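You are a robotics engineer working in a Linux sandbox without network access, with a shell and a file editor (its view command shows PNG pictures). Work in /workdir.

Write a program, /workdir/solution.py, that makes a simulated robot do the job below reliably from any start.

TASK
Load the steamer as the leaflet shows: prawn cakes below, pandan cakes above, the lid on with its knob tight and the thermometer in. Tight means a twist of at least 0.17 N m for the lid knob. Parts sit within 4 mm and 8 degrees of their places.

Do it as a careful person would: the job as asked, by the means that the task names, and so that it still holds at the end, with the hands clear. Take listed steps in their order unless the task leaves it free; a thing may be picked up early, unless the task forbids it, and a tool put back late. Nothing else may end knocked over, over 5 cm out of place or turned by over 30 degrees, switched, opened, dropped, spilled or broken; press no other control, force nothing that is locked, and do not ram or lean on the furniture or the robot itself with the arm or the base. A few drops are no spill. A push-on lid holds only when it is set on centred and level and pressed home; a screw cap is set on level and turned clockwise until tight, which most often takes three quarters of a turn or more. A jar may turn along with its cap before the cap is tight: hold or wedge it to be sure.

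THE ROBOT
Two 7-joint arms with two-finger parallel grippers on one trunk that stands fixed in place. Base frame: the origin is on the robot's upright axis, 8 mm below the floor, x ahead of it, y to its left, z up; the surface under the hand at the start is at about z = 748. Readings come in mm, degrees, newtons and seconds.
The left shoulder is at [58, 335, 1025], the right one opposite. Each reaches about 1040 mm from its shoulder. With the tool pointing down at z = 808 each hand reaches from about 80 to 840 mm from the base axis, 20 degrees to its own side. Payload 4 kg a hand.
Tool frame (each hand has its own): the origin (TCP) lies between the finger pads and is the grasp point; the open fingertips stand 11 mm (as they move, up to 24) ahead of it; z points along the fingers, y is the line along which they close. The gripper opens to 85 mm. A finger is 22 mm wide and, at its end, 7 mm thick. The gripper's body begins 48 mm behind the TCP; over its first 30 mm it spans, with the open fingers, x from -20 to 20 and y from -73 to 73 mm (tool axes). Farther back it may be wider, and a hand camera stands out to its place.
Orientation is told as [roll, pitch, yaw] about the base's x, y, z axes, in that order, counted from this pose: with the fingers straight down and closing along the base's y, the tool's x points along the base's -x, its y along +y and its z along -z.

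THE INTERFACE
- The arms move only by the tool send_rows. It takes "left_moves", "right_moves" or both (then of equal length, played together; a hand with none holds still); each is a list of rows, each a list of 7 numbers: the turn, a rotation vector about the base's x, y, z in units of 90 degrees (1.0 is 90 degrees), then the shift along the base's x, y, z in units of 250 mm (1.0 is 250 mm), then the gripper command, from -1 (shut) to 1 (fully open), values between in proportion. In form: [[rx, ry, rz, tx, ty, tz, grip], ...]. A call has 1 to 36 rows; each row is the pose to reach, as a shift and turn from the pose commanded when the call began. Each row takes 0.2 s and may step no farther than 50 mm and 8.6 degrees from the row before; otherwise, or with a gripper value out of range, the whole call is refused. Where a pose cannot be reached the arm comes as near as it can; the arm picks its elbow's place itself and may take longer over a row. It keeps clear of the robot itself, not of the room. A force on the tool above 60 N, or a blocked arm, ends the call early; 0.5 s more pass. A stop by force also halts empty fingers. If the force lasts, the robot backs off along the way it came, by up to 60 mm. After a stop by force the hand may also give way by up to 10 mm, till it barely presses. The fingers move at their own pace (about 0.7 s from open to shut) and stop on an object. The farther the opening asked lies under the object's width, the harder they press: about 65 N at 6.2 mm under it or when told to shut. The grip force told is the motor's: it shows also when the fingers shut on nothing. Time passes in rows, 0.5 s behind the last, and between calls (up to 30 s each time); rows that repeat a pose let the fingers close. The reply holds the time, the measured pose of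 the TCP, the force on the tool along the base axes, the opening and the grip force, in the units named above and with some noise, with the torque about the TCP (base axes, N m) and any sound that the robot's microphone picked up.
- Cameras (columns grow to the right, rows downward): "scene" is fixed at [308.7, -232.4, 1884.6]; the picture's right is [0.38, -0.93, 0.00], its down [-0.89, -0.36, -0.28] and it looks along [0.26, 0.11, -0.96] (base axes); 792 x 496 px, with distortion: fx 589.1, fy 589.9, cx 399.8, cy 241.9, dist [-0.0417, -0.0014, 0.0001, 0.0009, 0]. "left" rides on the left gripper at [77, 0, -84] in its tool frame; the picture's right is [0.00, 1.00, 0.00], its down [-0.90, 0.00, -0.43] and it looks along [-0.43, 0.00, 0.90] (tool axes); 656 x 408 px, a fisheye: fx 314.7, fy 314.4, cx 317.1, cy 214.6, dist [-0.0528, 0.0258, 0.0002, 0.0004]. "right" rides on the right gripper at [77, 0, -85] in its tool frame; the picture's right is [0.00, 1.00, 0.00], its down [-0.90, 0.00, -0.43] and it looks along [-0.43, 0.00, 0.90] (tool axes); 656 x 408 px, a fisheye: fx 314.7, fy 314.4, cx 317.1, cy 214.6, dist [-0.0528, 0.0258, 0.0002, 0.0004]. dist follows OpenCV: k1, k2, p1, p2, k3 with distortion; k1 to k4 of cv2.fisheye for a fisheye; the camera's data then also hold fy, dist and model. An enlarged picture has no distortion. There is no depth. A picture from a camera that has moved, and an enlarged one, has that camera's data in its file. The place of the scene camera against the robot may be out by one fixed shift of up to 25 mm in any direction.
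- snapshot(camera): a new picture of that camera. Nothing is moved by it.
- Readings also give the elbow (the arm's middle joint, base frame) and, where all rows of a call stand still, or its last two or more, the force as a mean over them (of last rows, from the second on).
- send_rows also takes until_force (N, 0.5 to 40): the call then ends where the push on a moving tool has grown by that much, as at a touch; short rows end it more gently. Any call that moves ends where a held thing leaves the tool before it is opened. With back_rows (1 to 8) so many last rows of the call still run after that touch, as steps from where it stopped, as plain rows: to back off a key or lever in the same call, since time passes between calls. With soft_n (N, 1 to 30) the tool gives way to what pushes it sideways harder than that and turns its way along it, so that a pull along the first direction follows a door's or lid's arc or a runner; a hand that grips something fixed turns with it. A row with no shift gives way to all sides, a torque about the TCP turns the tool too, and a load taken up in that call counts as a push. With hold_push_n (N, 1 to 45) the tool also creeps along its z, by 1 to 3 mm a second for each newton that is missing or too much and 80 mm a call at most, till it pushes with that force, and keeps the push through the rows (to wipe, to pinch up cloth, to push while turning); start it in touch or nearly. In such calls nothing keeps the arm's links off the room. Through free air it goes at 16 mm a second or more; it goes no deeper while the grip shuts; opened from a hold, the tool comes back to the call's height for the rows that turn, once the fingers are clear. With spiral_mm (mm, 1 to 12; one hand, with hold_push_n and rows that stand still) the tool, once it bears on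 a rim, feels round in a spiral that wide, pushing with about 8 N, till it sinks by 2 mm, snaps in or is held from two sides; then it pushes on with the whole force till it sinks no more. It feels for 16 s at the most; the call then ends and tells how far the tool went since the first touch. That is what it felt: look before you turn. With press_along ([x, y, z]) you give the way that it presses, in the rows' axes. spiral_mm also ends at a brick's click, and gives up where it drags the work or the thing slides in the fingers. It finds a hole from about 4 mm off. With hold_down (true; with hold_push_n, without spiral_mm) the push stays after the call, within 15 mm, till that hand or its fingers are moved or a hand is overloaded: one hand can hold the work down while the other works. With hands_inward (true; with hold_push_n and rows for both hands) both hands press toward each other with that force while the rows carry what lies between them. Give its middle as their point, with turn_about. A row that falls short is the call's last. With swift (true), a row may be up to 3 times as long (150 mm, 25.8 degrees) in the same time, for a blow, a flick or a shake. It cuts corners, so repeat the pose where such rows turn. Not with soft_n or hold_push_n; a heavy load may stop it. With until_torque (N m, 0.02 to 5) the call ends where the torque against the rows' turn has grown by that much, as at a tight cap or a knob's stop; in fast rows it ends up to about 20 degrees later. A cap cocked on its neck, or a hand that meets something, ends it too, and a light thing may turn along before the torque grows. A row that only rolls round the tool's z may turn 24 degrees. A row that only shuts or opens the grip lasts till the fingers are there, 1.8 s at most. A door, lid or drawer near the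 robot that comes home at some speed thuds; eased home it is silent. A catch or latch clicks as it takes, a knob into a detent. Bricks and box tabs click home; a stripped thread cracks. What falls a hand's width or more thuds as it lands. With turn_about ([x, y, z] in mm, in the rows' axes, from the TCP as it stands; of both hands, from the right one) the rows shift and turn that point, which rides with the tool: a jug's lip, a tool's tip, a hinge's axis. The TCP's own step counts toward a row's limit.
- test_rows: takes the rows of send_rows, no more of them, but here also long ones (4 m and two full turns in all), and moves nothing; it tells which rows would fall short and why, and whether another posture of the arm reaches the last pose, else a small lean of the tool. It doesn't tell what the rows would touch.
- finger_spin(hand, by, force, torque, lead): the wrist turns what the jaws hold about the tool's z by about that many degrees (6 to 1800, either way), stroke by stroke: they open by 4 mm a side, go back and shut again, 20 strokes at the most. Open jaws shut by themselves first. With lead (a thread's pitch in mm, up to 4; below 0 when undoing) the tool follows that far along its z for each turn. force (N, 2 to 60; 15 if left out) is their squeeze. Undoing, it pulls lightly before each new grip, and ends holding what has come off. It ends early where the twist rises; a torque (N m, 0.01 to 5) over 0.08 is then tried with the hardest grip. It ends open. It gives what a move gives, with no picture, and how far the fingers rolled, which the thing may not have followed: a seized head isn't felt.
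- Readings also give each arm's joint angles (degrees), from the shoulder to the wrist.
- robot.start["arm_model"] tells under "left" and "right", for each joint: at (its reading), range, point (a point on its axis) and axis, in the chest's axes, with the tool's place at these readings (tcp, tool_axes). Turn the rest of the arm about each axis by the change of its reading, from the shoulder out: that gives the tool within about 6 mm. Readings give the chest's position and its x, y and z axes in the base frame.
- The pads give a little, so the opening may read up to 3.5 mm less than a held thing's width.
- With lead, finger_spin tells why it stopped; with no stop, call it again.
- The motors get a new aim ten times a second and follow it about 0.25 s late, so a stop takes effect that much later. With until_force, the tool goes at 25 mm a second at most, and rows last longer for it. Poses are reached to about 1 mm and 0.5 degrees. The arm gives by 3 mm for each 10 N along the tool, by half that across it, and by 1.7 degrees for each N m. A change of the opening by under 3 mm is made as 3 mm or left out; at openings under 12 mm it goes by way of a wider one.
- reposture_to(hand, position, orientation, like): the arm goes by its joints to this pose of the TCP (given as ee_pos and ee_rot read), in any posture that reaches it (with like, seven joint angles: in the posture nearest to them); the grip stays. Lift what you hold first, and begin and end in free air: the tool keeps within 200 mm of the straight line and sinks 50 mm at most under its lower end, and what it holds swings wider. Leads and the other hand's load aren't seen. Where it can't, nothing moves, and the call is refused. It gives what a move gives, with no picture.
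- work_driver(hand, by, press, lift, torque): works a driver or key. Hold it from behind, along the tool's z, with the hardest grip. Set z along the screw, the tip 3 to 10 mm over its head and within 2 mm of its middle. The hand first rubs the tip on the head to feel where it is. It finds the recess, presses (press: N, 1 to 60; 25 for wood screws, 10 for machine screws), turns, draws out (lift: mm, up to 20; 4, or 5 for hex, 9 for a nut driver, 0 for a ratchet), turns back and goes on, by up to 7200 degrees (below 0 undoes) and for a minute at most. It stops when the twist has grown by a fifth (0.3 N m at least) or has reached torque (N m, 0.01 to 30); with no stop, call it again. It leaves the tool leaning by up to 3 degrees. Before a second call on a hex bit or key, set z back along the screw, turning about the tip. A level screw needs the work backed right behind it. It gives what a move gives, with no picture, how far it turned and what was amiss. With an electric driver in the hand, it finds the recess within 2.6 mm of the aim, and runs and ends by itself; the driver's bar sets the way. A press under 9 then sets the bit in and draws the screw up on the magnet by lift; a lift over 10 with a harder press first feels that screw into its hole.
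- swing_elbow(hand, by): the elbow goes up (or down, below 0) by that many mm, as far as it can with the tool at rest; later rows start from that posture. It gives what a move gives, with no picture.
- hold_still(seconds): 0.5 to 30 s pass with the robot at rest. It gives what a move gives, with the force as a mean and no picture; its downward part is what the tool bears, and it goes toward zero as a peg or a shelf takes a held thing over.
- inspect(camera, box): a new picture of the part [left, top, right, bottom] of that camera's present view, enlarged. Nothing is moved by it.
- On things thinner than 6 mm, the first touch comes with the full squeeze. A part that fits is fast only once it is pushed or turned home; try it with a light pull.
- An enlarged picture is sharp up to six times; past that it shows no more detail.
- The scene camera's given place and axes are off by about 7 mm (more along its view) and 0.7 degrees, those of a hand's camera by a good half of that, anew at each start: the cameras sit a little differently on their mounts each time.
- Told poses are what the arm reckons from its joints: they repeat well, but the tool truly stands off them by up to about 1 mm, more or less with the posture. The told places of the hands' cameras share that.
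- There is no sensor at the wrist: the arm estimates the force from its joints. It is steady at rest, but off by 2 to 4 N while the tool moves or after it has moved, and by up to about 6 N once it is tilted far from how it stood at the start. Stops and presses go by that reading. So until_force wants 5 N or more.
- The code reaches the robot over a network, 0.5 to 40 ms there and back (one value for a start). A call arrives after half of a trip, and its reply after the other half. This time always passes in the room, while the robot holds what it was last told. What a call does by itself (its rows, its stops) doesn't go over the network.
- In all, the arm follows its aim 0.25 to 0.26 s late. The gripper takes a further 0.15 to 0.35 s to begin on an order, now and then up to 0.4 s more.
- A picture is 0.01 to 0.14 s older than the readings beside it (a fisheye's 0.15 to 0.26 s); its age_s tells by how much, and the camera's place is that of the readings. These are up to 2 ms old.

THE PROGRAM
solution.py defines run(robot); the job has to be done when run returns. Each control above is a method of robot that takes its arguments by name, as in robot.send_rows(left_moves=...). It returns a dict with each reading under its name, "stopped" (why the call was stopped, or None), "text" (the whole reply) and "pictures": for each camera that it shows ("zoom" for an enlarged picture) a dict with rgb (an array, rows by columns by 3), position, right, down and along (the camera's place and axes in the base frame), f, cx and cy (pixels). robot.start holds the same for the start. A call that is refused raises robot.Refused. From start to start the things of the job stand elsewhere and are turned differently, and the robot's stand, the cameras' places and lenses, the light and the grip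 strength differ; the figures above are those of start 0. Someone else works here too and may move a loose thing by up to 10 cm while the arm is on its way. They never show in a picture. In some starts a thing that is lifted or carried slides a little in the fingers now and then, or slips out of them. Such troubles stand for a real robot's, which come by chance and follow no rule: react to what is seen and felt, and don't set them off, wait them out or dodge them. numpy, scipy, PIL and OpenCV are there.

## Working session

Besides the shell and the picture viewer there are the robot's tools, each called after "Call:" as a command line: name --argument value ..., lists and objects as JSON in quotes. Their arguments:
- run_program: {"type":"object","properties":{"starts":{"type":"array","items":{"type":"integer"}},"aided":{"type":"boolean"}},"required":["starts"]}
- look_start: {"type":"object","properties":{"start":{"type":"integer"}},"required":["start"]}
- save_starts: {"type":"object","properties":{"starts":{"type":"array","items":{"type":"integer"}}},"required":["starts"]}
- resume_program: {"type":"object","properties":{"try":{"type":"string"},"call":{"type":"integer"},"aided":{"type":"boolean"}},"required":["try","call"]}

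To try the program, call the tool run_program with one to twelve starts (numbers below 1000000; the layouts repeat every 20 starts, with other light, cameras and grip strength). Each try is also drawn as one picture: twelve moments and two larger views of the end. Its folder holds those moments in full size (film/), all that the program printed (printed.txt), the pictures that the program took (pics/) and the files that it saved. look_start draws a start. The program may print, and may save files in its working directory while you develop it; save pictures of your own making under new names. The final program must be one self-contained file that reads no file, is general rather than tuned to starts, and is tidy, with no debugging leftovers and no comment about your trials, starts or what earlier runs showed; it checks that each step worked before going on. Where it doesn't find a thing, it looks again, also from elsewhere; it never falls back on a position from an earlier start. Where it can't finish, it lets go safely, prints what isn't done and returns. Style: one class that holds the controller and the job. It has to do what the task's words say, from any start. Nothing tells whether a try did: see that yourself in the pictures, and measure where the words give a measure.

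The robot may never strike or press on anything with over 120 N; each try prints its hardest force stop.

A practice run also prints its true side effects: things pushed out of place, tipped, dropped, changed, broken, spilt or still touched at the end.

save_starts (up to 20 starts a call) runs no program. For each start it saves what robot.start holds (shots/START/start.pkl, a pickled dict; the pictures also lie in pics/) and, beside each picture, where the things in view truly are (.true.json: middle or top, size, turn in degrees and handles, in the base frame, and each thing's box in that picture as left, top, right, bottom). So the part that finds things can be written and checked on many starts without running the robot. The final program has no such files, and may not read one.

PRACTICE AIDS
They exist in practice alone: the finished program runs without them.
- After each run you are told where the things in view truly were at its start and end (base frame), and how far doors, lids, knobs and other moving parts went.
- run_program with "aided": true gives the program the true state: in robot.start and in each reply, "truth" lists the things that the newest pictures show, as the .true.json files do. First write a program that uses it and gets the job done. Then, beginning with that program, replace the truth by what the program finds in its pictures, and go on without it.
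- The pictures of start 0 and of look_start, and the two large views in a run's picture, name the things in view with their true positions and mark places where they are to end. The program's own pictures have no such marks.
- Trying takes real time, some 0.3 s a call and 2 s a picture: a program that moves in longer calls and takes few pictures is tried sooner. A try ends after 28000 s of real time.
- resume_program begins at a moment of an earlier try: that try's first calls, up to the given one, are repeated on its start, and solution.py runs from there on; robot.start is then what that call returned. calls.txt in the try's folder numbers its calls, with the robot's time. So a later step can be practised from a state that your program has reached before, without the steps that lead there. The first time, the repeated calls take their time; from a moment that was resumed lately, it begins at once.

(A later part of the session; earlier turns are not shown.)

```bash
cd /workdir; cat dev/p1.py dev/p2.py
```

```text
"""Loads the rice cake steamer: two tiers of cakes, the lid, its knob and the thermometer.

Lengths are in mm, angles in degrees, forces in N. A pose is a pair (position, axes).
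Parts are found by fitting their outlines to the edges in the hand cameras' pictures.
"""
from collections import namedtuple
from functools import partial
from itertools import count, product, takewhile

import cv2
import numpy as np
from scipy.ndimage import maximum_filter1d, uniform_filter1d
from scipy.optimize import least_squares, linear_sum_assignment
from scipy.spatial.distance import cdist
from scipy.spatial.transform import Rotation

X, Y, Z = UPRIGHT = np.eye(3)


# ---------------------------------------------------------------- geometry

def norm(v):
    return np.linalg.norm(v, axis=-1)


def unit(v):
    return v / (norm(v)[..., None] + 1e-12)


def flat(v):
    return v * np.array([1.0, 1.0, 0.0])


def turn(vector):
    return Rotation.from_rotvec(np.array(vector, float), degrees=True).as_matrix()


def turn_of(axes):
    return Rotation.from_matrix(axes).as_rotvec(degrees=True)


def angle(a, b):
    return np.degrees(np.arccos(np.clip(unit(a) @ unit(b), -1, 1)))


def swing(a, b):
    """The rotation vector that takes direction a to direction b."""
    return unit(np.cross(a, b)) * angle(a, b)


def toward(degrees):
    a = np.radians(degrees)
    return np.stack([np.cos(a), np.sin(a), 0 * a], -1)


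def bearing(v):
    return np.degrees(np.arctan2(v[1], v[0]))


def wrap(degrees, period=360):
    return (degrees + period / 2) % period - period / 2


# ---------------------------------------------------------------- the parts

# A part's frame stands at the middle of its foot; the thermometer's is in its dial, with z along the stem.
# period: the turn after which it looks the same. edges: rows of a point and its tangent.
# grain: the pixel size at which to search for them. contour: gives the edges that depend on the eye's place.
# bulk: cylinders (x, y, top, radius) for the hands to keep clear of.
Shape = namedtuple("Shape", "radius height period edges grain bulk grip contour", defaults=[None, None])
# Where the fingertips take a part (height, distance from its axis), and the openings to come, hold and let go with.
Grip = namedtuple("Grip", "height out wide firm loose")
Found = namedtuple("Found", "shape at axes score")


def ring(radius, z, points, middle=0 * Z):
    a = np.arange(points) * 360 / points
    return np.hstack([middle + radius * toward(a) + Z * z, toward(a + 90)])


def line(a, b, points):
    return np.hstack([np.linspace(a, b, points), np.tile(unit(np.subtract(b, a)), (points, 1))])


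def belly(eye, radius, z, bend, points):
    """The outline of a rounded underside: a tube of radius bend that runs round a ring."""
    rows = ring(radius, z, points)
    out, away = unit(flat(rows[:, :3])), eye - rows[:, :3]
    sight = (away * out).sum(1) + 1j * away[:, 2]
    slope = np.angle(sight) - np.arccos(np.minimum(bend / abs(sight), 1))
    rows[:, :3] += bend * (out * np.cos(slope)[:, None] + Z * np.sin(slope)[:, None])
    return rows[slope < -0.1]


def cup_contour(eye):
    cake = ring(21.1, 20, 24)
    at_rim = cake[:, :3] + (eye - cake[:, :3]) * 6 / (eye[2] - 20)
    return np.vstack([belly(eye, 12.4, 14.2, 11.1, 60), cake[norm(flat(at_rim)) < 20.5]])


def gauge_contour(eye):
    dial, stem, side = (17, -5, 6), (2, 6, 33), unit(np.cross(Z, eye))
    rows = np.vstack([ring(1.3, -6, 12), ring(16, -6, 36), ring(17, -5, 36), ring(17, 6, 36)]
                     + [line(s * r * side + Z * low, s * r * side + Z * high, (high - low) // 2)
                        for r, low, high in (dial, stem) for s in (1, -1)])
    way = rows[:, None, :3] + unit(eye - rows[:, None, :3]) * np.geomspace(1, 50, 16)[:, None]
    inside = [(norm(way[..., :2]) < r - 0.1) & (way[..., 2] > low) & (way[..., 2] < high) for r, low, high in (dial, stem)]
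    return rows[~np.any(inside, axis=(0, 2)) & (abs(rows[:, 3:] @ unit(eye)) < 0.96)]


HOLES = 53 * toward(54 + 72 * np.arange(5))
VENTS = [r * toward(a + 72 * k) for k in range(5)
         for r, a in ((20, 0), (20, 36), (40, 18), (52, 18), (64, 18), (76, 13.42), (76, 22.58))]
HANDLE = np.vstack([line([-14, y, 53], [14, y, 53], 8) for y in (116.3, 125.3)]
                   + [line([s * x, 103, 53], [s * (x - 1.1), 113, 53], 8) for x in (20.7, 29.7) for s in (1, -1)])
BOARD = np.array([[0, 210, 0], [0, -210, 0], [134, -210, 265], [134, 210, 265]], float)
GROMMET = np.array([56.0, 0, 35])
LEVELS = np.array([0, 68, 106, 144])
NESTING, CUP_SEAT, KNOB_SEAT = 8, 7.5, 44.5
THREAD_TURNS, THREAD_PITCH = 4, 1.0

POT = Shape(97, 76, 180, np.vstack([ring(92.9, 76, 50), ring(95.1, 76, 50), HANDLE, HANDLE * [1, -1, 1, 1, -1, 1]]), 0.8,
            [(0, 0, 76, 97), (0, 100, 58, 30), (0, -100, 58, 30)])
TIER = Shape(97, 46, 72, np.vstack([ring(92.9, 46, 50), ring(95.1, 46, 50)] + [ring(17, 12.5, 24, hole) for hole in HOLES]
                                   + [ring(1.8, 12.5, 4, vent) for vent in VENTS]), 0.8,
             [(0, 0, 46, 97)] + [(*point, 1) for point in ring(94, 46, 60)[:, :3]], Grip(24, 94, 25, 0, 20))
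CUP = Shape(24, 26, 12, np.vstack([ring(23.35, 26, 60), ring(21.75, 26, 48)]), 0.3,
            [(0, 0, 26, 24)], Grip(14.5, 0, 62, 45, 54), cup_contour)
LID = Shape(96, 52, 360, np.vstack([ring(95.6, 9, 50), ring(89.4, 9, 50), ring(9.9, 40, 24), ring(7.9, 0, 24, GROMMET)]), 0.8,
            [(0, 0, 10, 96), (0, 0, 22, 80), (0, 0, 52, 10), (*GROMMET, 8)], Grip(25.5, 0, 45, 0, 40))
KNOBBED_LID = LID._replace(edges=np.vstack([LID.edges[LID.edges[:, 2] < 40], ring(15.9, 66, 36)]), bulk=LID.bulk + [(0, 0, 69, 18)])
KNOB = Shape(18, 24, 12, ring(15.9, 24, 60), 0.3, [(0, 0, 24, 18)], Grip(9, 0, 50, 0, 48),
             partial(belly, radius=16.8, z=12.2, bend=0, points=28))
GAUGE = Shape(17, 36, 12, np.zeros((0, 6)), 0.45, [(0, 0, 0, 17)], Grip(0, 0, 46, 28, 42), gauge_contour)
LEAFLET = Shape(210, 265, 360, np.vstack([line(BOARD[k - 1], BOARD[k], 30) for k in range(4)]), 3,
                [(x, y, min(2 * x, 265), 14) for x in range(10, 200, 20) for y in range(-200, 201, 20)])

SLIDE, SLIDE_TURN, SHIFT, SHIFT_TILT, FREE = [0, 1], [0, 1, 5], [0, 1, 2], [0, 1, 2, 3, 4], [0, 1, 2, 3, 4, 5]


# ---------------------------------------------------------------- pictures

def fisheye_stretch(pic, off_axis):
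    return 1 + sum(k * off_axis ** (2 * i + 2) for i, k in enumerate(pic["dist"]))


def project(pic, points):
    """Pixels of points, as complex numbers: column + i row."""
    d = points - pic["position"]
    side, depth = d @ pic["right"] + 1j * (d @ pic["down"]), d @ pic["along"]
    if pic.get("model") == "fisheye":
        off_axis = np.arctan2(abs(side), depth)
        side = side / (abs(side) + 1e-9) * off_axis * fisheye_stretch(pic, off_axis)
    else:
        side = side / np.maximum(depth, 1)
    return pic["cx"] + pic["f"] * side.real + 1j * (pic["cy"] + pic.get("fy", pic["f"]) * side.imag)


def ray(pic, pixel):
    side = (pixel.real - pic["cx"]) / pic["f"] + 1j * (pixel.imag - pic["cy"]) / pic.get("fy", pic["f"])
    if pic.get("model") == "fisheye":
        off_axis = abs(side)
        for _ in range(6):
            off_axis = abs(side) / fisheye_stretch(pic, off_axis)
        side *= np.tan(off_axis) / (abs(side) + 1e-9)
    return unit(pic["along"] + side.real * pic["right"] + side.imag * pic["down"])


def sample(image, pixels):
    pixels = np.atleast_2d(pixels)
    return cv2.remap(image, np.float32(pixels.real), np.float32(pixels.imag), cv2.INTER_LINEAR)


def in_sight(pic, points):
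    """Whether points lie in the picture and are not behind the fingers of the hand that took it."""
    pixels = project(pic, points)
    rows, columns = pic["rgb"].shape[:2]
    seen = (abs(pixels.real - columns / 2) < columns / 2 - 4) & (abs(pixels.imag - rows / 2) < rows / 2 - 4)
    seen &= unit(points - pic["position"]) @ pic["along"] > 0.53
    tcp, axes, opening = pic["hand"]
    eye, local = (pic["position"] - tcp) @ axes, (points - tcp) @ axes
    for x in (11, 0, -11):
        share = (eye[0] - x) / np.maximum(eye[0] - local[..., 0], 1)
        y, z = (eye[k] + share * (local[..., k] - eye[k]) for k in (1, 2))
        finger = (abs(abs(y) - opening / 2 - 7) < 8.5) & (z < fingertip(opening) + 2)
        seen &= (share > 1) | ~(finger | (z < -8) & (abs(y) > opening / 2 + z + 8))
    return seen


def fingertip(opening):
    return np.interp(opening, [0, 34, 48, 70, 85], [24, 22.5, 20.5, 16, 11])


def edge_field(rgb):
    """Squared step in log brightness at each pixel, with twice the direction across the edge as its phase."""
    light = cv2.GaussianBlur(np.log(np.float32(rgb) + 12), (0, 0), 0.9)
    slope = cv2.Sobel(light, -1, 1, 0) + 1j * cv2.Sobel(light, -1, 0, 1)
    return (slope * slope).mean(2) / 6


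def edges_at(pic, shrink):
    if shrink not in pic:
        pic[shrink] = edge_field(cv2.resize(pic["rgb"], None, fx=1 / shrink, fy=1 / shrink, interpolation=cv2.INTER_AREA))
    return pic[shrink]


def shrink_for(pic, at, grain):
    """By how much to shrink the picture for pixels of about that many mm."""
    return max(1, round(grain * pic["f"] / norm(at - pic["position"])))


def outline(pic, shape, at, axes):
    """The visible edge points of a part, their pixels, and the directions across the edges."""
    rows = np.vstack([shape.edges, shape.contour((pic["position"] - at) @ axes)]) if shape.contour else shape.edges
    points, tangents = at + rows[:, :3] @ axes.T, rows[:, 3:] @ axes.T
    seen = in_sight(pic, points)
    pixels = project(pic, points[seen])
    along = project(pic, points[seen] + 0.1 * tangents[seen]) - pixels
    return points[seen], pixels, 1j * along / (abs(along) + 1e-12), len(points)


def search(pic, shape, poses, span, plane=Z):
    """For each pose, the place within span of it, in the given plane, where the outline matches best."""
    shrink = shrink_for(pic, poses[0][0], shape.grain)
    reach = int(span * pic["f"] / norm(poses[0][0] - pic["position"]) / shrink) + 1
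    field = edges_at(pic, shrink)
    field = np.pad(field / (abs(field) + 0.015), reach + 1)
    windows = np.lib.stride_tricks.sliding_window_view(field, (2 * reach + 1,) * 2)
    results = []
    for at, axes in poses:
        points, pixels, across, total = outline(pic, shape, at, axes)
        if len(points) > 8:
            small = (pixels + 0.5 + 0.5j) / shrink
            votes = np.tensordot(np.conj(across) ** 2, windows[small.imag.astype(int) + 1, small.real.astype(int) + 1], 1).real
            row, column = np.unravel_index(votes.argmax(), votes.shape)
            middle = points.mean(0)
            sight = ray(pic, project(pic, middle) + shrink * (column - reach + 1j * (row - reach)))
            moved = pic["position"] + sight * ((middle - pic["position"]) @ plane) / (sight @ plane)
            results.append(Found(shape, at + moved - middle, axes, votes.max() / max(len(points), total / 2)))
    return sorted(results, key=lambda f: -f.score)


def edges_across(pic, pixels, across, shrink):
    """The edge field at these pixels, turned so that an edge of the expected direction is real and positive."""
    field, spots = edges_at(pic, shrink), (pixels + 0.5 + 0.5j) / shrink - 0.5 - 0.5j
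    return (sample(field.real, spots) + 1j * sample(field.imag, spots)) * np.conj(across) ** 2


def nearest_edges(pic, pixels, across, shrink):
    """How far across each outline point the likeliest edge lies, in pixels, and how clear it is (0 to 1)."""
    steps = np.arange(-4, 4.1, 0.5)
    values = edges_across(pic, pixels[:, None] + across[:, None] * steps, across[:, None], shrink)
    strength = np.sqrt(np.maximum(2 * values.real - abs(values), 0))
    before, here, after = strength[:, :-4], strength[:, 2:-2], strength[:, 4:]
    peak = (here >= strength[:, 1:-3]) & (here >= strength[:, 3:-1])
    clear = peak * here / (here + 0.06)
    best = (clear * np.exp(-steps[2:-2] ** 2 / 12)).argmax(1)
    before, here, after, clear = (v[np.arange(len(best)), best] for v in (before, here, after, clear))
    between = np.clip((after - before) / (4 * here - 2 * before - 2 * after + 1e-6), -0.5, 0.5)
    return shrink * (steps[2:-2][best] + between), clear


def agreement(pic, shape, at, axes):
    """How well a part's outline agrees with the picture's edges: near 1 when it is there, near 0 when not."""
    _, pixels, across, total = outline(pic, shape, at, axes)
    if len(pixels) < 8:
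        return 0
    values = edges_across(pic, pixels, across, shrink_for(pic, at, shape.grain / 2))
    return (values.real / (abs(values) + 0.005)).sum() / max(len(pixels), total / 2)


def refine(pics, shape, at, axes, free, frame=UPRIGHT):
    """Moves a part's outline onto the edges; free lists which of the frame's three shifts and three turns may change."""
    for grain in shape.grain / np.repeat([1, 2, 4], 4):
        matrix, pull = 0.02 * np.eye(len(free)), np.zeros(len(free))
        for pic in pics:
            points, pixels, across, _ = outline(pic, shape, at, axes)
            if len(points) < 8:
                continue
            shrink, size = shrink_for(pic, at, grain), norm(at - pic["position"]) / pic["f"]
            gap, clear = nearest_edges(pic, pixels, across, shrink)
            nudges = [frame[:, k] if k < 3 else np.radians(np.cross(frame[:, k - 3], points - at)) for k in free]
            slopes = size * np.array([((project(pic, points + n) - pixels) / across).real for n in nudges])
            weighted = slopes * clear / (1 + (gap / shrink / 1.5) ** 4)
            matrix, pull = matrix + weighted @ slopes.T, pull + weighted @ gap * size
        step = np.zeros(6)
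        step[free] = np.linalg.solve(matrix, pull)
        at, axes = at + frame @ step[:3], turn(frame @ step[3:]) @ axes
    return Found(shape, at, axes, np.mean([agreement(pic, shape, at, axes) for pic in pics]))


def fit(pic, shape, poses, span, free, frame=UPRIGHT, tries=1):
    """The best fit of a part near any of these poses."""
    fits = [refine([pic], shape, f.at, f.axes, free, frame) for f in search(pic, shape, poses, span, frame[:, 2])[:tries]]
    return max(fits, key=lambda f: f.score, default=Found(shape, *poses[0], 0))


def plan_view(pic, z, grain):
    """The picture laid onto the level z, the point under each of its pixels, and which of them are seen."""
    steps = np.arange(-1.3, 1.3, grain / (pic["position"][2] - z)) * (pic["position"][2] - z)
    points = flat(pic["position"]) + Z * z + X * steps[None, :, None] + Y * steps[:, None, None]
    return sample(pic["rgb"], project(pic, points)), points, in_sight(pic, points)


def peaks(votes, points, apart, least):
    top = (votes == cv2.dilate(votes, np.ones((int(apart),) * 2))) & (votes > least)
    return points[top][np.argsort(-votes[top])]


def circles(pic, radius, z, least):
    """Middles of level circles of that radius at that height, the clearest first."""
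    grain = 1.2 if radius < 50 else 2.5
    view, points, seen = plan_view(pic, z, grain)
    field = edge_field(view) * seen
    field /= abs(field) + 0.03
    steps = np.arange(-int(radius / grain) - 3, int(radius / grain) + 4)
    spokes = steps[None, :] + 1j * steps[:, None]
    mask = np.exp(-(abs(spokes) - radius / grain) ** 2 + 2j * np.angle(spokes))
    mask /= abs(mask).sum()
    votes = cv2.filter2D(field.real, -1, mask.real) + cv2.filter2D(field.imag, -1, mask.imag)
    return peaks(votes, points, radius / grain, least)


# ---------------------------------------------------------------- finding the parts

def colour(pic, points):
    return np.log(sample(pic["rgb"], project(pic, points))[0] + 8.0)


def ring_colours(pic, part, *rings):
    return colour(pic, part.at + np.vstack([ring(r, z, 24) for r, z in rings])[:, :3] @ part.axes.T)


def flavour_of(pic, cup):
    """Both kinds have a topping that is redder than the cake; a pandan cake is green."""
    cake = ring_colours(pic, cup, (15, 20.5), (18, 22))
    topping = ring_colours(pic, cup, (4, 23), (7, 23), (8.5, 23)).mean(0) - np.median(cake, 0)
    if topping @ [1, -1, 0] > 0.08:
        return "pandan" if np.percentile(cake @ [-1, 2, -1], 80) - topping @ [0, 1, -1] > 0.27 else "prawn"


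def locate(pic, shape, at, span, free):
    """A part that rests near this place, however it is turned."""
    if shape is GAUGE:
        lying = [(at + Z * z, turn(Z * a) @ turn(Y * tilt)) for z, tilt in ((16.2, 90), (17.3, 118)) for a in range(0, 360, 8)]
        return fit(pic, shape, [(at + Z * 6, UPRIGHT), (at + Z * 40, turn(Y * 180))] + lying, span, SLIDE_TURN, tries=6)
    if shape is KNOB:
        knob = fit(pic, shape, [(at, UPRIGHT)], span, SLIDE)
        top, around = (ring_colours(pic, knob, rim)[:, 0] for rim in ((12, 24), (35, 0)))
        return knob._replace(score=knob.score * (np.percentile(top, 25) < np.median(around)))
    heights = range(-24, 25, 3) if free is FREE else [0]
    if shape is LID or shape is KNOBBED_LID:
        lid = fit(pic, shape, [(at + Z * z, UPRIGHT) for z in heights], span, free[:-1], tries=3)
        red = uniform_filter1d(colour(pic, lid.at + ring(56, 34, 360)[:, :3]) @ [1, -1, 0], 15, mode="wrap")
        lid = refine([pic], shape, lid.at, turn(Z * red.argmax()), free)
        return lid._replace(score=lid.score * (red.max() - np.median(red) > 0.3))
    return fit(pic, shape, [(at + Z * z, turn(Z * a)) for z in heights for a in range(0, shape.period, 3)], span, free, tries=3)


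def in_fingers(pic, part):
    """A held part as the picture shows it. It counts as slid only where that fits clearly better."""
    tcp, axes, _ = pic["hand"]
    pads, fits = tcp + 14 * axes[:, 2], []
    twists, free = (range(-4, 5, 2), FREE) if part.shape is TIER else ([0], SHIFT_TILT if part.shape is LID else SHIFT + [4])
    for tilts, slides, span in (([0], (0, -1.5, 1.5), 2.5), (range(-15, 16, 3), range(-6, 10, 3), 8)):
        pivots = turn([tilt * axes[:, 1] + twist * axes[:, 2] for tilt, twist in product(tilts, twists)])
        poses = [(pads + pivot @ (part.at - pads) + slide * axes[:, 2], pivot @ part.axes) for pivot, slide in product(pivots, slides)]
        fits.append(fit(pic, part.shape, poses, span, free, axes, tries=6))
    return max(fits, key=lambda f: f.score - 0.008 * (angle(f.axes[:, 2], part.axes[:, 2]) + norm(f.at - part.at)))


def cup_near(pic, at, span):
    """A cup that lies near this place, however it is tilted."""
    tilts = [UPRIGHT] + [turn(tilt * toward(a)) for tilt in range(5, 41, 5) for a in np.arange(0, 360, 300 / tilt)]
    poses = [(at + Z * (17 + z) - 17 * axes[:, 2], axes) for axes in tilts for z in (0, 3)]
    fits = [fit(pic, CUP, some, span, SHIFT_TILT, tries=8) for some in (poses[:1], poses)]
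    return max(fits, key=lambda f: f.score - 0.004 * angle(f.axes[:, 2], Z))


def clutter_in(pic, z):
    """Points at which the picture shows something on the table, and the middles of small things."""
    view, points, seen = plan_view(pic, z + 15, 1.5)
    field = edge_field(view) * cv2.erode(np.uint8(seen), np.ones((7, 7)))
    strong = cv2.blur(np.float32(abs(field) > 0.06), (4, 4))[::4, ::4] > 0.2
    field /= abs(field) + 0.06
    total, real, imaginary = (cv2.GaussianBlur(v, (0, 0), 9) for v in (abs(field), field.real, field.imag))
    return points[::4, ::4][strong], peaks(total - np.hypot(real, imaginary), points, 35, 0.07)


def candidates(pic, shape, z):
    """Places on the table at which the picture may show this part."""
    if shape is GAUGE:
        return clutter_in(pic, z)[1] - Z * 15
    radius, _, rim = shape.edges[0, :3]
    return circles(pic, radius + 0.7, z + rim, 0.3)[:4 if radius > 50 else 40] - Z * rim


def leaflets_in(pics, pot):
    """The leaflets that stand at the back of the table."""
    fits = []
    for pic in pics:
        poses = [(np.array([pot[0] + x, pic["position"][1] + y, pot[2]]), turn(Z * a))
                 for x, y, a in product((180, 270), range(-420, 421, 70), range(-8, 9, 2))]
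        fits += [refine(pics, LEAFLET, f.at, f.axes, SLIDE_TURN) for f in search(pic, LEAFLET, poses, 70)[:6]]
    kept = []
    for found in sorted(fits, key=lambda f: -f.score):
        if found.score * len(pics) > 0.8 and all(norm(found.at - other.at) > 600 for other in kept):
            kept.append(found)
    return kept


def camera_at(pic, at, axes):
    return {**pic, "position": at, "right": axes[:, 0], "down": axes[:, 1], "along": axes[:, 2]}


def remounted(pic, error):
    """The picture with its camera shifted and turned in its own axes."""
    axes = np.column_stack([pic["right"], pic["down"], pic["along"]])
    return camera_at(pic, pic["position"] + axes @ error[:3], axes @ turn(error[3:6]))


def mount_errors(series):
    """From each camera's views of a tier: how the cameras sit, the table's height, and the misfit that is left."""
    def holes(at, axes):
        return at + (HOLES + Z * 12.5) @ axes.T

    def misfit(x):
        errors = []
        for views, own in zip(series, x[1:].reshape(-1, 9)):
            true = holes([own[6], own[7], x[0]], turn(Z * own[8]))
            errors.append(own[:6] * np.repeat([0.3 / 4, 0.3 / 0.4], 3))
            for pic, tier in views:
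                gaps = project(remounted(pic, own), true) - project(pic, holes(tier.at, tier.axes))
                errors.append(np.r_[gaps.real, gaps.imag] * norm(tier.at - pic["position"]) / pic["f"])
        return np.concatenate(errors)

    tiers = [views[0][1] for views in series]
    guess = [[0] * 6 + [*tier.at[:2], bearing(tier.axes[:, 0])] for tier in tiers]
    best = least_squares(misfit, np.r_[tiers[0].at[2], np.ravel(guess)])
    return best.x[1:].reshape(-1, 9)[:, :6], best.x[0], best.fun.std()


# ---------------------------------------------------------------- the arms

SIDE = {"left": 1, "right": -1}
OTHER = {"left": "right", "right": "left"}
SHOULDER = {hand: np.array([58.0, 335 * side, 1025]) for hand, side in SIDE.items()}
EYE, EYE_AXES = np.array([77.0, 0, -84]), turn(Y * -25.5) @ turn(Z * 90)
HOME_JOINTS = [0, 20, 0, 85, 0, 75, 0]
VANTAGES = {"left": [(620, 220), (440, 280), (460, 60)],
            "right": [(640, -240), (720, -520), (460, -500), (440, -220)]}


def tool(heading, lean=0.0):
    """Tool axes with the camera on the heading's side and the wrist leaning away from that side."""
    return turn(Z * heading) @ turn(Y * -lean) @ np.diag([1.0, -1.0, -1.0])


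def coordinates(at, axes, near):
    """A tool pose as position, swing from straight down, and the heading that is nearest to the given one."""
    lean = swing(-Z, axes[:, 2])
    return np.r_[at, lean, near + wrap(bearing(turn(-lean) @ axes[:, 0]) - near)]


def pose_at(stop):
    return stop[:3].copy(), turn(stop[3:6]) @ tool(stop[6])


def steps(a, b, shift, twist):
    change = b - a
    rows = max(norm(change[:3]) / shift, (norm(change[3:6]) + abs(change[6])) / twist, 1)
    return list(np.linspace(a, b, int(np.ceil(rows)) + 1)[1:])


def wrist_of(hand, at, axes):
    return at - 310 * axes[:, 2] - SHOULDER[hand]


def overreach(hand, at, axes):
    """The level shift by which a pose lies beyond the arm's reach."""
    wrist = wrist_of(hand, at, axes)
    return unit(flat(wrist)) * max(0, norm(flat(wrist)) - np.sqrt(720 ** 2 - wrist[2] ** 2))


def excess(value, limit, scale):
    return (max(value - limit, 0) / scale) ** 2


def strain(hand, at, axes):
    """How awkward a pose is for the arm with its elbow up; about 100 at the end of its reach or of a joint."""
    wrist = wrist_of(hand, at, axes)
    reach = norm(wrist)
    fold = np.degrees(np.arccos(min(reach / 820, 1)))
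    forearm = turn(unit(np.cross(Z, wrist)) * fold) @ unit(wrist)
    bend, roll = angle(forearm, axes[:, 2]), abs(bearing(forearm @ axes))
    return (excess(reach, 690, 3) + excess(300, reach, 5) + excess(fold + 8, angle(Z, wrist), 2.5)
            + excess(bend, 102, 1.5) + excess(25, bend, 2.5) + excess(roll, 0, 60) + excess(roll, 125, 4))


def hand_points(opening):
    """Points on the hand in tool axes, each with the room that it needs; those on the fingers need none."""
    tip, half = fingertip(opening), opening / 2
    rows = [(x, half + y, tip - z, 0) for x in (-11, 0, 11) for y, z in ((0, 0), (7, 0), (14, 8))]
    rows += [(x, y, z, 4) for x in (-16, 16) for y, z in ((half + 24, tip - 45), (66, -55), (66, -100))]
    rows += [(97, 15, -91, 6), (70, 15, -75, 6), (-55, 25, -90, 6), (85, 50, -145, 10), (105, 45, -200, 10)]
    rows += [(x, -y, z, room) for x, y, z, room in rows]
    return np.array(rows + [(0, 0, -150, 50), (0, 0, -230, 58), (0, 0, -310, 70)])


def gaps_to(points, cylinders):
    return np.maximum(cdist(points[:, :2], cylinders[:, :2]) - cylinders[:, 3], points[:, 2:3] - cylinders[:, 2])


def grip_pose(shape, at, heading, lean=0, side=1):
    """The tool pose that holds an upright part at this place."""
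    axes = tool(heading, lean)
    pads = at + side * shape.grip.out * axes[:, 1] + Z * (shape.grip.height + 8 + 9 * abs(axes[2, 0]))
    return pads - (fingertip(shape.grip.loose - 10) - 8) * axes[:, 2], axes


def fork_pose(lid, yaw):
    """The tool pose that has the lid's grommet between the fingertips, with the hand leaning away from the knob."""
    axes = tool(yaw, -55)
    return lid + turn(Z * yaw) @ GROMMET - Z * 8 - axes @ [11, 0, fingertip(18)], axes
```

```bash
cd /workdir; sed -n 1,350p dev/p3.py
```

```text
class SteamerLoader:
    """Controls the two arms and loads the steamer. A setback raises RuntimeError, and the step is tried again."""

    def __init__(self, robot):
        self.robot, self.readings = robot, robot.start
        self.aim = {hand: self.reckon(hand) for hand in SIDE}
        self.opening = {hand: 85 for hand in SIDE}
        self.mount = {hand: np.zeros(6) for hand in SIDE}
        self.tier_views = {}
        self.table = 740.0                        # rough until the cameras have measured it
        self.parts = {}                           # by name; a held part keeps the place it was taken from
        self.held = {}                            # by hand: the part's name, place and axes in the tool's frame
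        self.numbers = count(1)
        self.clutter = np.zeros((0, 3))
        self.free_spots = [np.array([550.0, 350, 0])]  # no furniture stands to the right of these
        self.top = "pot"                          # the steamer's uppermost part
        self.offset = np.zeros(3)                 # of that part from the pot's axis
        self.yaw = -90.0                          # where the lid's grommet is to point
        self.lid_place = None
        self.screwed = 0                          # how far the knob has been turned
        self.vacated = []                         # where large parts have left room on the table

    # ------------------------------------------------------------ moving

    def read(self, hand, name):
        return np.array(self.readings[f"{hand}_{name}"], float)

    def pose(self, hand):
        axes = Rotation.from_euler("xyz", self.read(hand, "ee_rot"), degrees=True).as_matrix() @ tool(180)
        return self.read(hand, "ee_pos"), axes

    def reckon(self, hand):
        """The hand's coordinates, with the heading wound as far as its wrist is."""
        at, axes = self.pose(hand)
        return coordinates(at, axes, bearing(at - SHOULDER[hand]) - SIDE[hand] * self.read(hand, "joint angles")[6])

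    def play(self, hand, stops, shift=45, twist=8.4, **limits):
        """Goes through the stops. Returns whether one of the limits ended the move early."""
        way = [row for a, b in zip([self.aim[hand], *stops], stops) for row in steps(a, b, shift, twist)]
        while way:
            start, start_axes = pose_at(self.aim[hand])
            rows = ([*turn_of(axes @ start_axes.T) / 90, *(at - start) / 250, self.opening[hand] / 42.5 - 1]
                    for at, axes in map(pose_at, way[:36]))
            rows = np.array(list(takewhile(lambda row: norm(row[:3]) < 1.9, rows)))
            self.readings = self.robot.send_rows(**{f"{hand}_moves": rows.tolist()}, **limits)
            self.aim[hand], way = way[len(rows) - 1], way[len(rows):]
            stopped = self.readings["stopped"]
            if stopped or "out of reach" in self.readings["text"]:
                self.aim[hand] = coordinates(*self.pose(hand), self.aim[hand][6])
                way = way and steps(self.aim[hand], way[0], shift, twist) + way[1:]
            if hand in self.held and not self.grips(hand):
                raise RuntimeError(f"the {self.part_with(hand)} slipped out of the {hand} hand")
            if stopped and not limits:
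                raise RuntimeError(stopped)
            if stopped:
                return True
        return False

    def move(self, hand, at=None, axes=None, by=0, pause=0, **options):
        """Moves straight to a pose or by a shift, and stays there for some rows."""
        now, now_axes = pose_at(self.aim[hand])
        goal = coordinates((now if at is None else at) + by, now_axes if axes is None else axes, self.aim[hand][6])
        return self.play(hand, [goal] * (1 + pause), **options)

    def set_opening(self, hand, opening):
        self.opening[hand] = opening
        self.move(hand)

    def grips(self, hand):
        return self.read(hand, "opening") > self.opening[hand] + 0.8

    def travel(self, hand, at, axes, opening=None):
        """Goes to a pose in free air, rising no higher than it takes to clear what stands on the way."""
        goal = coordinates(at - overreach(hand, at, axes), axes, bearing(at - SHOULDER[hand]))
        way = np.array([self.aim[hand], *steps(self.aim[hand], goal, 30, 8)])
        self.opening[hand] = opening or self.opening[hand]
        body, cylinders = hand_points(self.opening[hand]), self.obstacles()
        if hand in self.held:
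            name, offset, turned = self.held[hand]
            shape = self.parts[name].shape
            load = offset + np.vstack([ring(shape.radius, 0, 20)[:, :3], Z * shape.height]) @ turned.T
            body = np.vstack([body, np.pad(load, [(0, 0), (0, 1)])])
            if shape is not GAUGE:
                way[:, 3:6] = turn(np.outer(way[:, 6] - goal[6], Z)) @ goal[3:6]
        for stop in way:
            stop[:3] -= overreach(hand, *pose_at(stop))
            points = stop[:3] + body[:, :3] @ pose_at(stop)[1].T
            aside = Y * min(0, (self.room_on_left(points) - body[:, 3]).min())
            near = cdist((points + aside)[:, :2], cylinders[:, :2]) < cylinders[:, 3] + body[:, 3:] + 14
            tops = np.where(near, cylinders[:, 2], 0).max(1, initial=self.table + 44)
            stop[:3] += aside + Z * max(0, (tops + body[:, 3] + 14 - points[:, 2]).max())
        heights = maximum_filter1d(way[:, 2], 3)
        way[:, 2] = np.minimum(np.maximum.accumulate(heights), np.maximum.accumulate(heights[::-1])[::-1])
        way[:, :3] -= [overreach(hand, *pose_at(stop)) for stop in way]
        self.play(hand, [*way, goal, goal])
        reached = coordinates(*self.pose(hand), goal[6])
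        if norm(reached - goal) > 1.6:
            self.aim[hand] = reached
            self.play(hand, [goal, goal])

    def park(self, hand):
        """Takes the hand out of the other one's way, and brings the arm back to its usual posture."""
        middle = self.parts["pot"].at[1] if "pot" in self.parts else 0
        at = np.array([520, middle + SIDE[hand] * 410, self.table + 240])
        at[1] += min(0, self.room_on_left(at[None])[0] - 95)
        if norm(self.aim[hand][:3] - at) > 30:
            self.travel(hand, at, tool(0))
            self.unwind(hand)

    def unwind(self, hand):
        joints = self.read(hand, "joint angles")
        if joints[1] < 0 or abs(joints[[2, 4]]).max() > 55:
            at, axes = pose_at(self.aim[hand])
            self.travel(hand, np.array([520, SIDE[hand] * min(abs(at[1]), 300), 1110]), axes)
            self.readings = self.robot.reposture_to(hand=hand, position=self.read(hand, "ee_pos").tolist(),
                                                    orientation=[0, 0, 180], like=HOME_JOINTS)
            self.aim[hand] = self.reckon(hand)
            self.travel(hand, at, tool(0))

    # ------------------------------------------------------------ choosing poses

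    def obstacles(self, least=0):
        """Cylinders (x, y, top, radius) around the known parts of at least that radius."""
        rows = [(0, 0, 0, 0)]
        for name, part in self.parts.items():
            if part.shape.radius >= least and all(name != load[0] for load in self.held.values()):
                bulk = np.array(part.shape.bulk)
                rows.append(np.column_stack([part.at + bulk[:, :3] @ part.axes.T, bulk[:, 3]]))
        return np.vstack(rows)

    def room_on_left(self, points):
        """Furniture may stand right beside the table, so the hands go no farther left than the job's things."""
        spots = np.array(self.free_spots)
        return (spots[:, 1] - 0.15 * abs(points[:, :1] - spots[:, 0])).max(1) - points[:, 1]

    def easiest(self, hand, poses, opening=85, penalties=0):
        """The pose that suits the arm best and leaves the hand most room, and its cost."""
        body, cylinders, costs = hand_points(opening), self.obstacles(), []
        cylinders = cylinders[norm(cylinders[:, :2] - poses[0][0][:2]) < 400]
        clutter = self.clutter[norm(self.clutter - poses[0][0]) < 170]
        clutter = np.pad(flat(clutter) + Z * (self.table + 44), [(0, 0), (0, 1)])
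        finger = body[:, 3] == 0
        for at, axes in poses:
            points = at + body[:, :3] @ axes.T
            gaps = gaps_to(points, cylinders)
            gaps[np.ix_(finger, norm(cylinders[:, :2] - points[finger, :2].mean(0)) < cylinders[:, 3])] = 99
            gaps = np.minimum(gaps.min(1, initial=99), self.room_on_left(points))
            gaps = np.minimum(gaps, points[:, 2] - self.table + 99 * finger) - body[:, 3]
            unknown = gaps_to(points, clutter).min(1, initial=99) - body[:, 3]
            costs.append(strain(hand, at, axes) + sum(excess(10, gaps[group].min(), 1) + excess(10, unknown[group].min(), 1.4)
                                                      for group in (finger, ~finger)))
        costs = np.add(costs, penalties)
        return poses[costs.argmin()], costs.min()

    # ------------------------------------------------------------ looking

    def picture(self, hand, at=None, radius=0):
        """The hand camera's whole view, or the enlarged surroundings of a point."""
        tcp, axes = self.pose(hand)
        if at is None:
            pic = self.robot.snapshot(camera=hand)["pictures"][hand]
        else:
            view = remounted(camera_at(self.robot.start["pictures"][hand], tcp + axes @ EYE, axes @ EYE_AXES), self.mount[hand])
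            middle, half = project(view, at), view["f"] * radius / norm(at - view["position"])
            corners = np.clip(np.add([middle.real, middle.imag], [[-half], [half]]), 0, view["rgb"].shape[1::-1])
            pic = self.robot.inspect(camera=hand, box=corners.astype(int).ravel().tolist())["pictures"]["zoom"]
        opening = self.read(hand, "opening") + 5 * (hand in self.held)
        return remounted({**pic, "hand": (tcp, axes, opening)}, self.mount[hand])

    def look_down(self, hand, at, distance, headings=range(-90, 91, 30), leans=range(-5, 46, 10)):
        """Aims the camera at a point, from straight above if the arm can."""
        ahead, options = bearing(at - SHOULDER[hand]), list(product(headings, leans))
        poses = [(at - axes @ (EYE + distance * EYE_AXES[:, 2]), axes) for axes in (tool(ahead + a, b) for a, b in options)]
        self.park(OTHER[hand])
        pose, _ = self.easiest(hand, poses, penalties=[((lean - 25) / 6) ** 2 for _, lean in options])
        self.travel(hand, *pose, None if hand in self.held else 85)

    def sweep(self, hand, rounds, first=()):
        """Pictures of the hand's side of the table; each round looks from other places."""
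        spots = [(spot, 0) for spot in first]
        for (x, y), spot in product([(0, 0), (80, 70), (-50, -70)][:rounds], VANTAGES[hand]):
            spots.append((np.add(spot, [x, SIDE[hand] * y]), -y / 2))
        for spot, heading in spots:
            self.look_down(hand, np.array([*spot[:2], self.table]), 390, [heading, heading - 45])
            yield self.picture(hand)

    def hidden(self, pic, points, margin, least):
        """Whether the lines of sight to these points pass near a known part of at least that radius."""
        cylinders, eye = self.obstacles(least), pic["position"]
        slopes = (points - eye) / (points[:, 2:] - eye[2])
        return np.any([gaps_to(eye + slopes * (self.table + z - eye[2]), cylinders).min(1) < margin
                       for z in (0, 20, 40, 70, 100, 140, 180, 220, 260) if self.table + z < eye[2]], axis=0)

    def remember(self, name, part):
        self.parts[name] = part
        self.free_spots.append(part.at + Y * (part.shape.radius + 36))
        if name == self.top and name != "pot":
            self.parts["pot"] = self.parts["pot"]._replace(at=flat(part.at - self.offset) + Z * self.table)
        return part

    def note_cakes(self, pic):
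        middles = circles(pic, 23.3, self.table + 26, 0.5)
        for middle in middles[~self.hidden(pic, middles, 3, 50)][:20]:
            cup = fit(pic, CUP, [(middle - Z * 26, UPRIGHT)], 3, SLIDE)
            plain = angle(Z, pic["position"] - middle) < 47 and in_sight(pic, middle + ring(20, 0, 12)[:, :3]).all()
            if plain and cup.score > 0.55 and flavour_of(pic, cup):
                known = [name for name, part in self.parts.items() if part.shape is CUP and norm(part.at - cup.at) < 40]
                self.remember(known[0] if known else f"{flavour_of(pic, cup)} cake {next(self.numbers)}", cup)

    def note_clutter(self, pic):
        def plain(points):
            return (unit(pic["position"] - points) @ Z > 0.84) & in_sight(pic, points)

        points = clutter_in(pic, self.table)[0]
        points = points[plain(points)]
        self.clutter = np.vstack([self.clutter[~plain(self.clutter)], points[~self.hidden(pic, points, 9, 0)]])

    def look_closely(self, hand, shape, at):
        """Measures a part from above, if it is there. One that rests flat gets the height of its level."""
        small, levels = shape.radius < 50, self.table + LEVELS
        level = levels[abs(levels - at[2]).argmin()] if self.on_steamer(at) else self.table
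        at, middle = flat(at) + Z * level, flat(at) + Z * (level + shape.height / 2)
        self.look_down(hand, middle, 230 if small else 260)
        part = locate(self.picture(hand, middle, 60 if small else 145), shape, at, 25, SLIDE_TURN if shape is POT else FREE)
        if part.score < 0.45:
            return None
        if small:
            self.look_down(hand, part.at, 230, leans=(-5, 50))     # a slanting view tells it from things of another height
            again = fit(self.picture(hand, part.at, 60), shape, [(part.at, part.axes)], 8, SLIDE_TURN)
            return part if again.score > 0.45 and norm(again.at - part.at) < 3 else None
        if abs(part.at[2] - level) < 4 and angle(part.axes[:, 2], Z) < 1.5:
            return part._replace(at=flat(part.at) + Z * level, axes=turn(Z * bearing(part.axes[:, 0])))
        return part if abs(part.at[2] - level) < 30 else None

    def examine(self, hand, name, shape):
        """Measures a part where it was last seen, or else searches the table for it."""
        last = self.parts.get(name)
        part = last and self.look_closely(hand, shape, last.at)
        if part:
            return self.remember(name, part)
        if name == self.top != "pot":
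            raise RuntimeError(f"the {name} is not to be seen on the steamer")
        self.parts.pop(name, None)
        for pic in self.sweep(hand, 3, [last.at] if last else []):
            places = candidates(pic, shape, self.table)
            guesses = [locate(pic, shape, at, 22, SLIDE_TURN) for at in places[~self.hidden(pic, places, 3, 0)][:12]]
            for guess in sorted(guesses, key=lambda f: -f.score)[:3]:
                mine = shape is not TIER or SIDE[hand] * guess.at[1] > -30
                part = mine and guess.score > 0.3 and self.look_closely(hand, shape, flat(guess.at) + Z * self.table)
                if part:
                    return self.remember(name, part)
        raise RuntimeError(f"the {name} is nowhere to be seen")

    def on_steamer(self, at):
        return "pot" in self.parts and norm(flat(at - self.parts["pot"].at)) < POT.radius

    # ------------------------------------------------------------ handling

    def in_hand(self, hand):
        (at, axes), (name, offset, turned) = self.pose(hand), self.held[hand]
        return self.parts[name]._replace(at=at + axes @ offset, axes=axes @ turned)

    def hold(self, hand, name, part):
        at, axes = self.pose(hand)
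        self.held[hand] = name, (part.at - at) @ axes, axes.T @ part.axes

    def part_with(self, hand):
        part, name = self.in_hand(hand), self.held.pop(hand)[0]
        self.parts[name] = part
        return name

    def holding(self, hand, at, axes):
        """The tool pose that brings the held part to this pose."""
        _, offset, turned = self.held[hand]
        return at - axes @ turned.T @ offset, axes @ turned.T

    def close_on(self, hand, name, part):
        self.set_opening(hand, part.shape.grip.firm)
        if not self.grips(hand) or self.read(hand, "opening") > part.shape.grip.loose - 4:
            self.set_opening(hand, part.shape.grip.wide)
            raise RuntimeError(f"the fingers did not close on the {name}")
        self.hold(hand, name, part)

    def grasp(self, hand, name, at, axes):
        """Takes a part with the tool at this pose, after a last look from just above it."""
        part = self.parts[name]
        self.park(OTHER[hand])
        self.travel(hand, at - 48 * axes[:, 2], axes, part.shape.grip.loose if self.on_steamer(part.at) else part.shape.grip.wide)
        pic = self.picture(hand, part.at, 50) if part.shape.radius < 20 else self.picture(hand)
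        seen = fit(pic, part.shape, [(part.at, part.axes)], 8, SLIDE_TURN)
        if seen.score < 0.35:
            raise RuntimeError(f"the {name} is not where it was")
        if part.shape is GAUGE:
            seen = part
        at = at + seen.at - part.at
        if self.move(hand, at - 30 * axes[:, 2], until_force=8) or self.move(hand, at, until_force=8):
            self.move(hand, by=-30 * axes[:, 2])
            raise RuntimeError(f"the fingers met something at the {name}")
        self.parts[name] = seen
        self.close_on(hand, name, seen)
        self.move(hand, by=Z * 24, shift=8)

    def regard(self, hand):
        """Measures how the part sits in the fingers, in which it may have slid."""
        part, (tcp, axes) = self.in_hand(hand), self.pose(hand)
        pic = self.picture(hand, tcp + 14 * axes[:, 2], 40) if part.shape.radius < 50 else self.picture(hand)
        seen = in_fingers(pic, part)
        if seen.score < 0.3:
            raise RuntimeError(f"the {self.held[hand][0]} does not sit in the fingers as it should")
        self.hold(hand, self.held[hand][0], seen)

    def seat(self, hand, at, axes, depth):
        """Lowers the held part by touch; where it does not sink into its place, tries again just beside."""
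        tcp, turned = self.holding(hand, at, axes)
        for aside in [0 * Z, *1.5 * toward(np.arange(0, 360, 60))]:
            if self.move(hand, tcp + aside + Z * (depth + 4), turned, until_force=10):
                break
            self.move(hand, tcp + aside - Z * 2, shift=2.5, until_force=6)
            if self.pose(hand)[0][2] - tcp[2] < depth * 0.55:
                return
            self.move(hand, by=Z * 4)
        self.move(hand, by=Z * 20)
        raise RuntimeError(f"the {self.held[hand][0]} does not go into its place")

    def release(self, hand):
        self.set_opening(hand, self.parts[self.part_with(hand)].shape.grip.loose)
        self.move(hand, by=Z * 36, shift=12, pause=1)

    def set_down(self, hand, at, axes):
        self.travel(hand, *self.holding(hand, at + Z * 30, axes))
        self.move(hand, by=Z * -22, until_force=8)
        self.move(hand, by=Z * -10, shift=2, until_force=5)
        self.release(hand)

    def put_back(self, hand):
        """Sets the held part down where it was taken from."""
        part = self.parts[self.held[hand][0]]
        poses = [self.holding(hand, part.at, turn(Z * a) @ part.axes) for a in range(0, 360, 12)]
        self.set_down(hand, part.at, self.easiest(hand, poses, part.shape.grip.loose)[0][1] @ self.held[hand][2])

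    def carry(self, hand, name, place, by):
        """Takes an upright part and seats it at the place, turned by that angle or one that comes to the same."""
        part, plans = self.parts[name], []
        shape = part.shape
        leans = (0, 12, -12) if shape.radius > 50 else (0, 12, 22, 32, -15)
        for lean, side, first in product(leans, (1, -1)[:1 + bool(shape.grip.out)], range(0, shape.period, 12)):
            headings = np.arange(first, 360, shape.period)
            (pick, cost), (put, more) = (self.easiest(hand, [grip_pose(shape, at, a, lean, side) for a in turns], shape.grip.wide)
```

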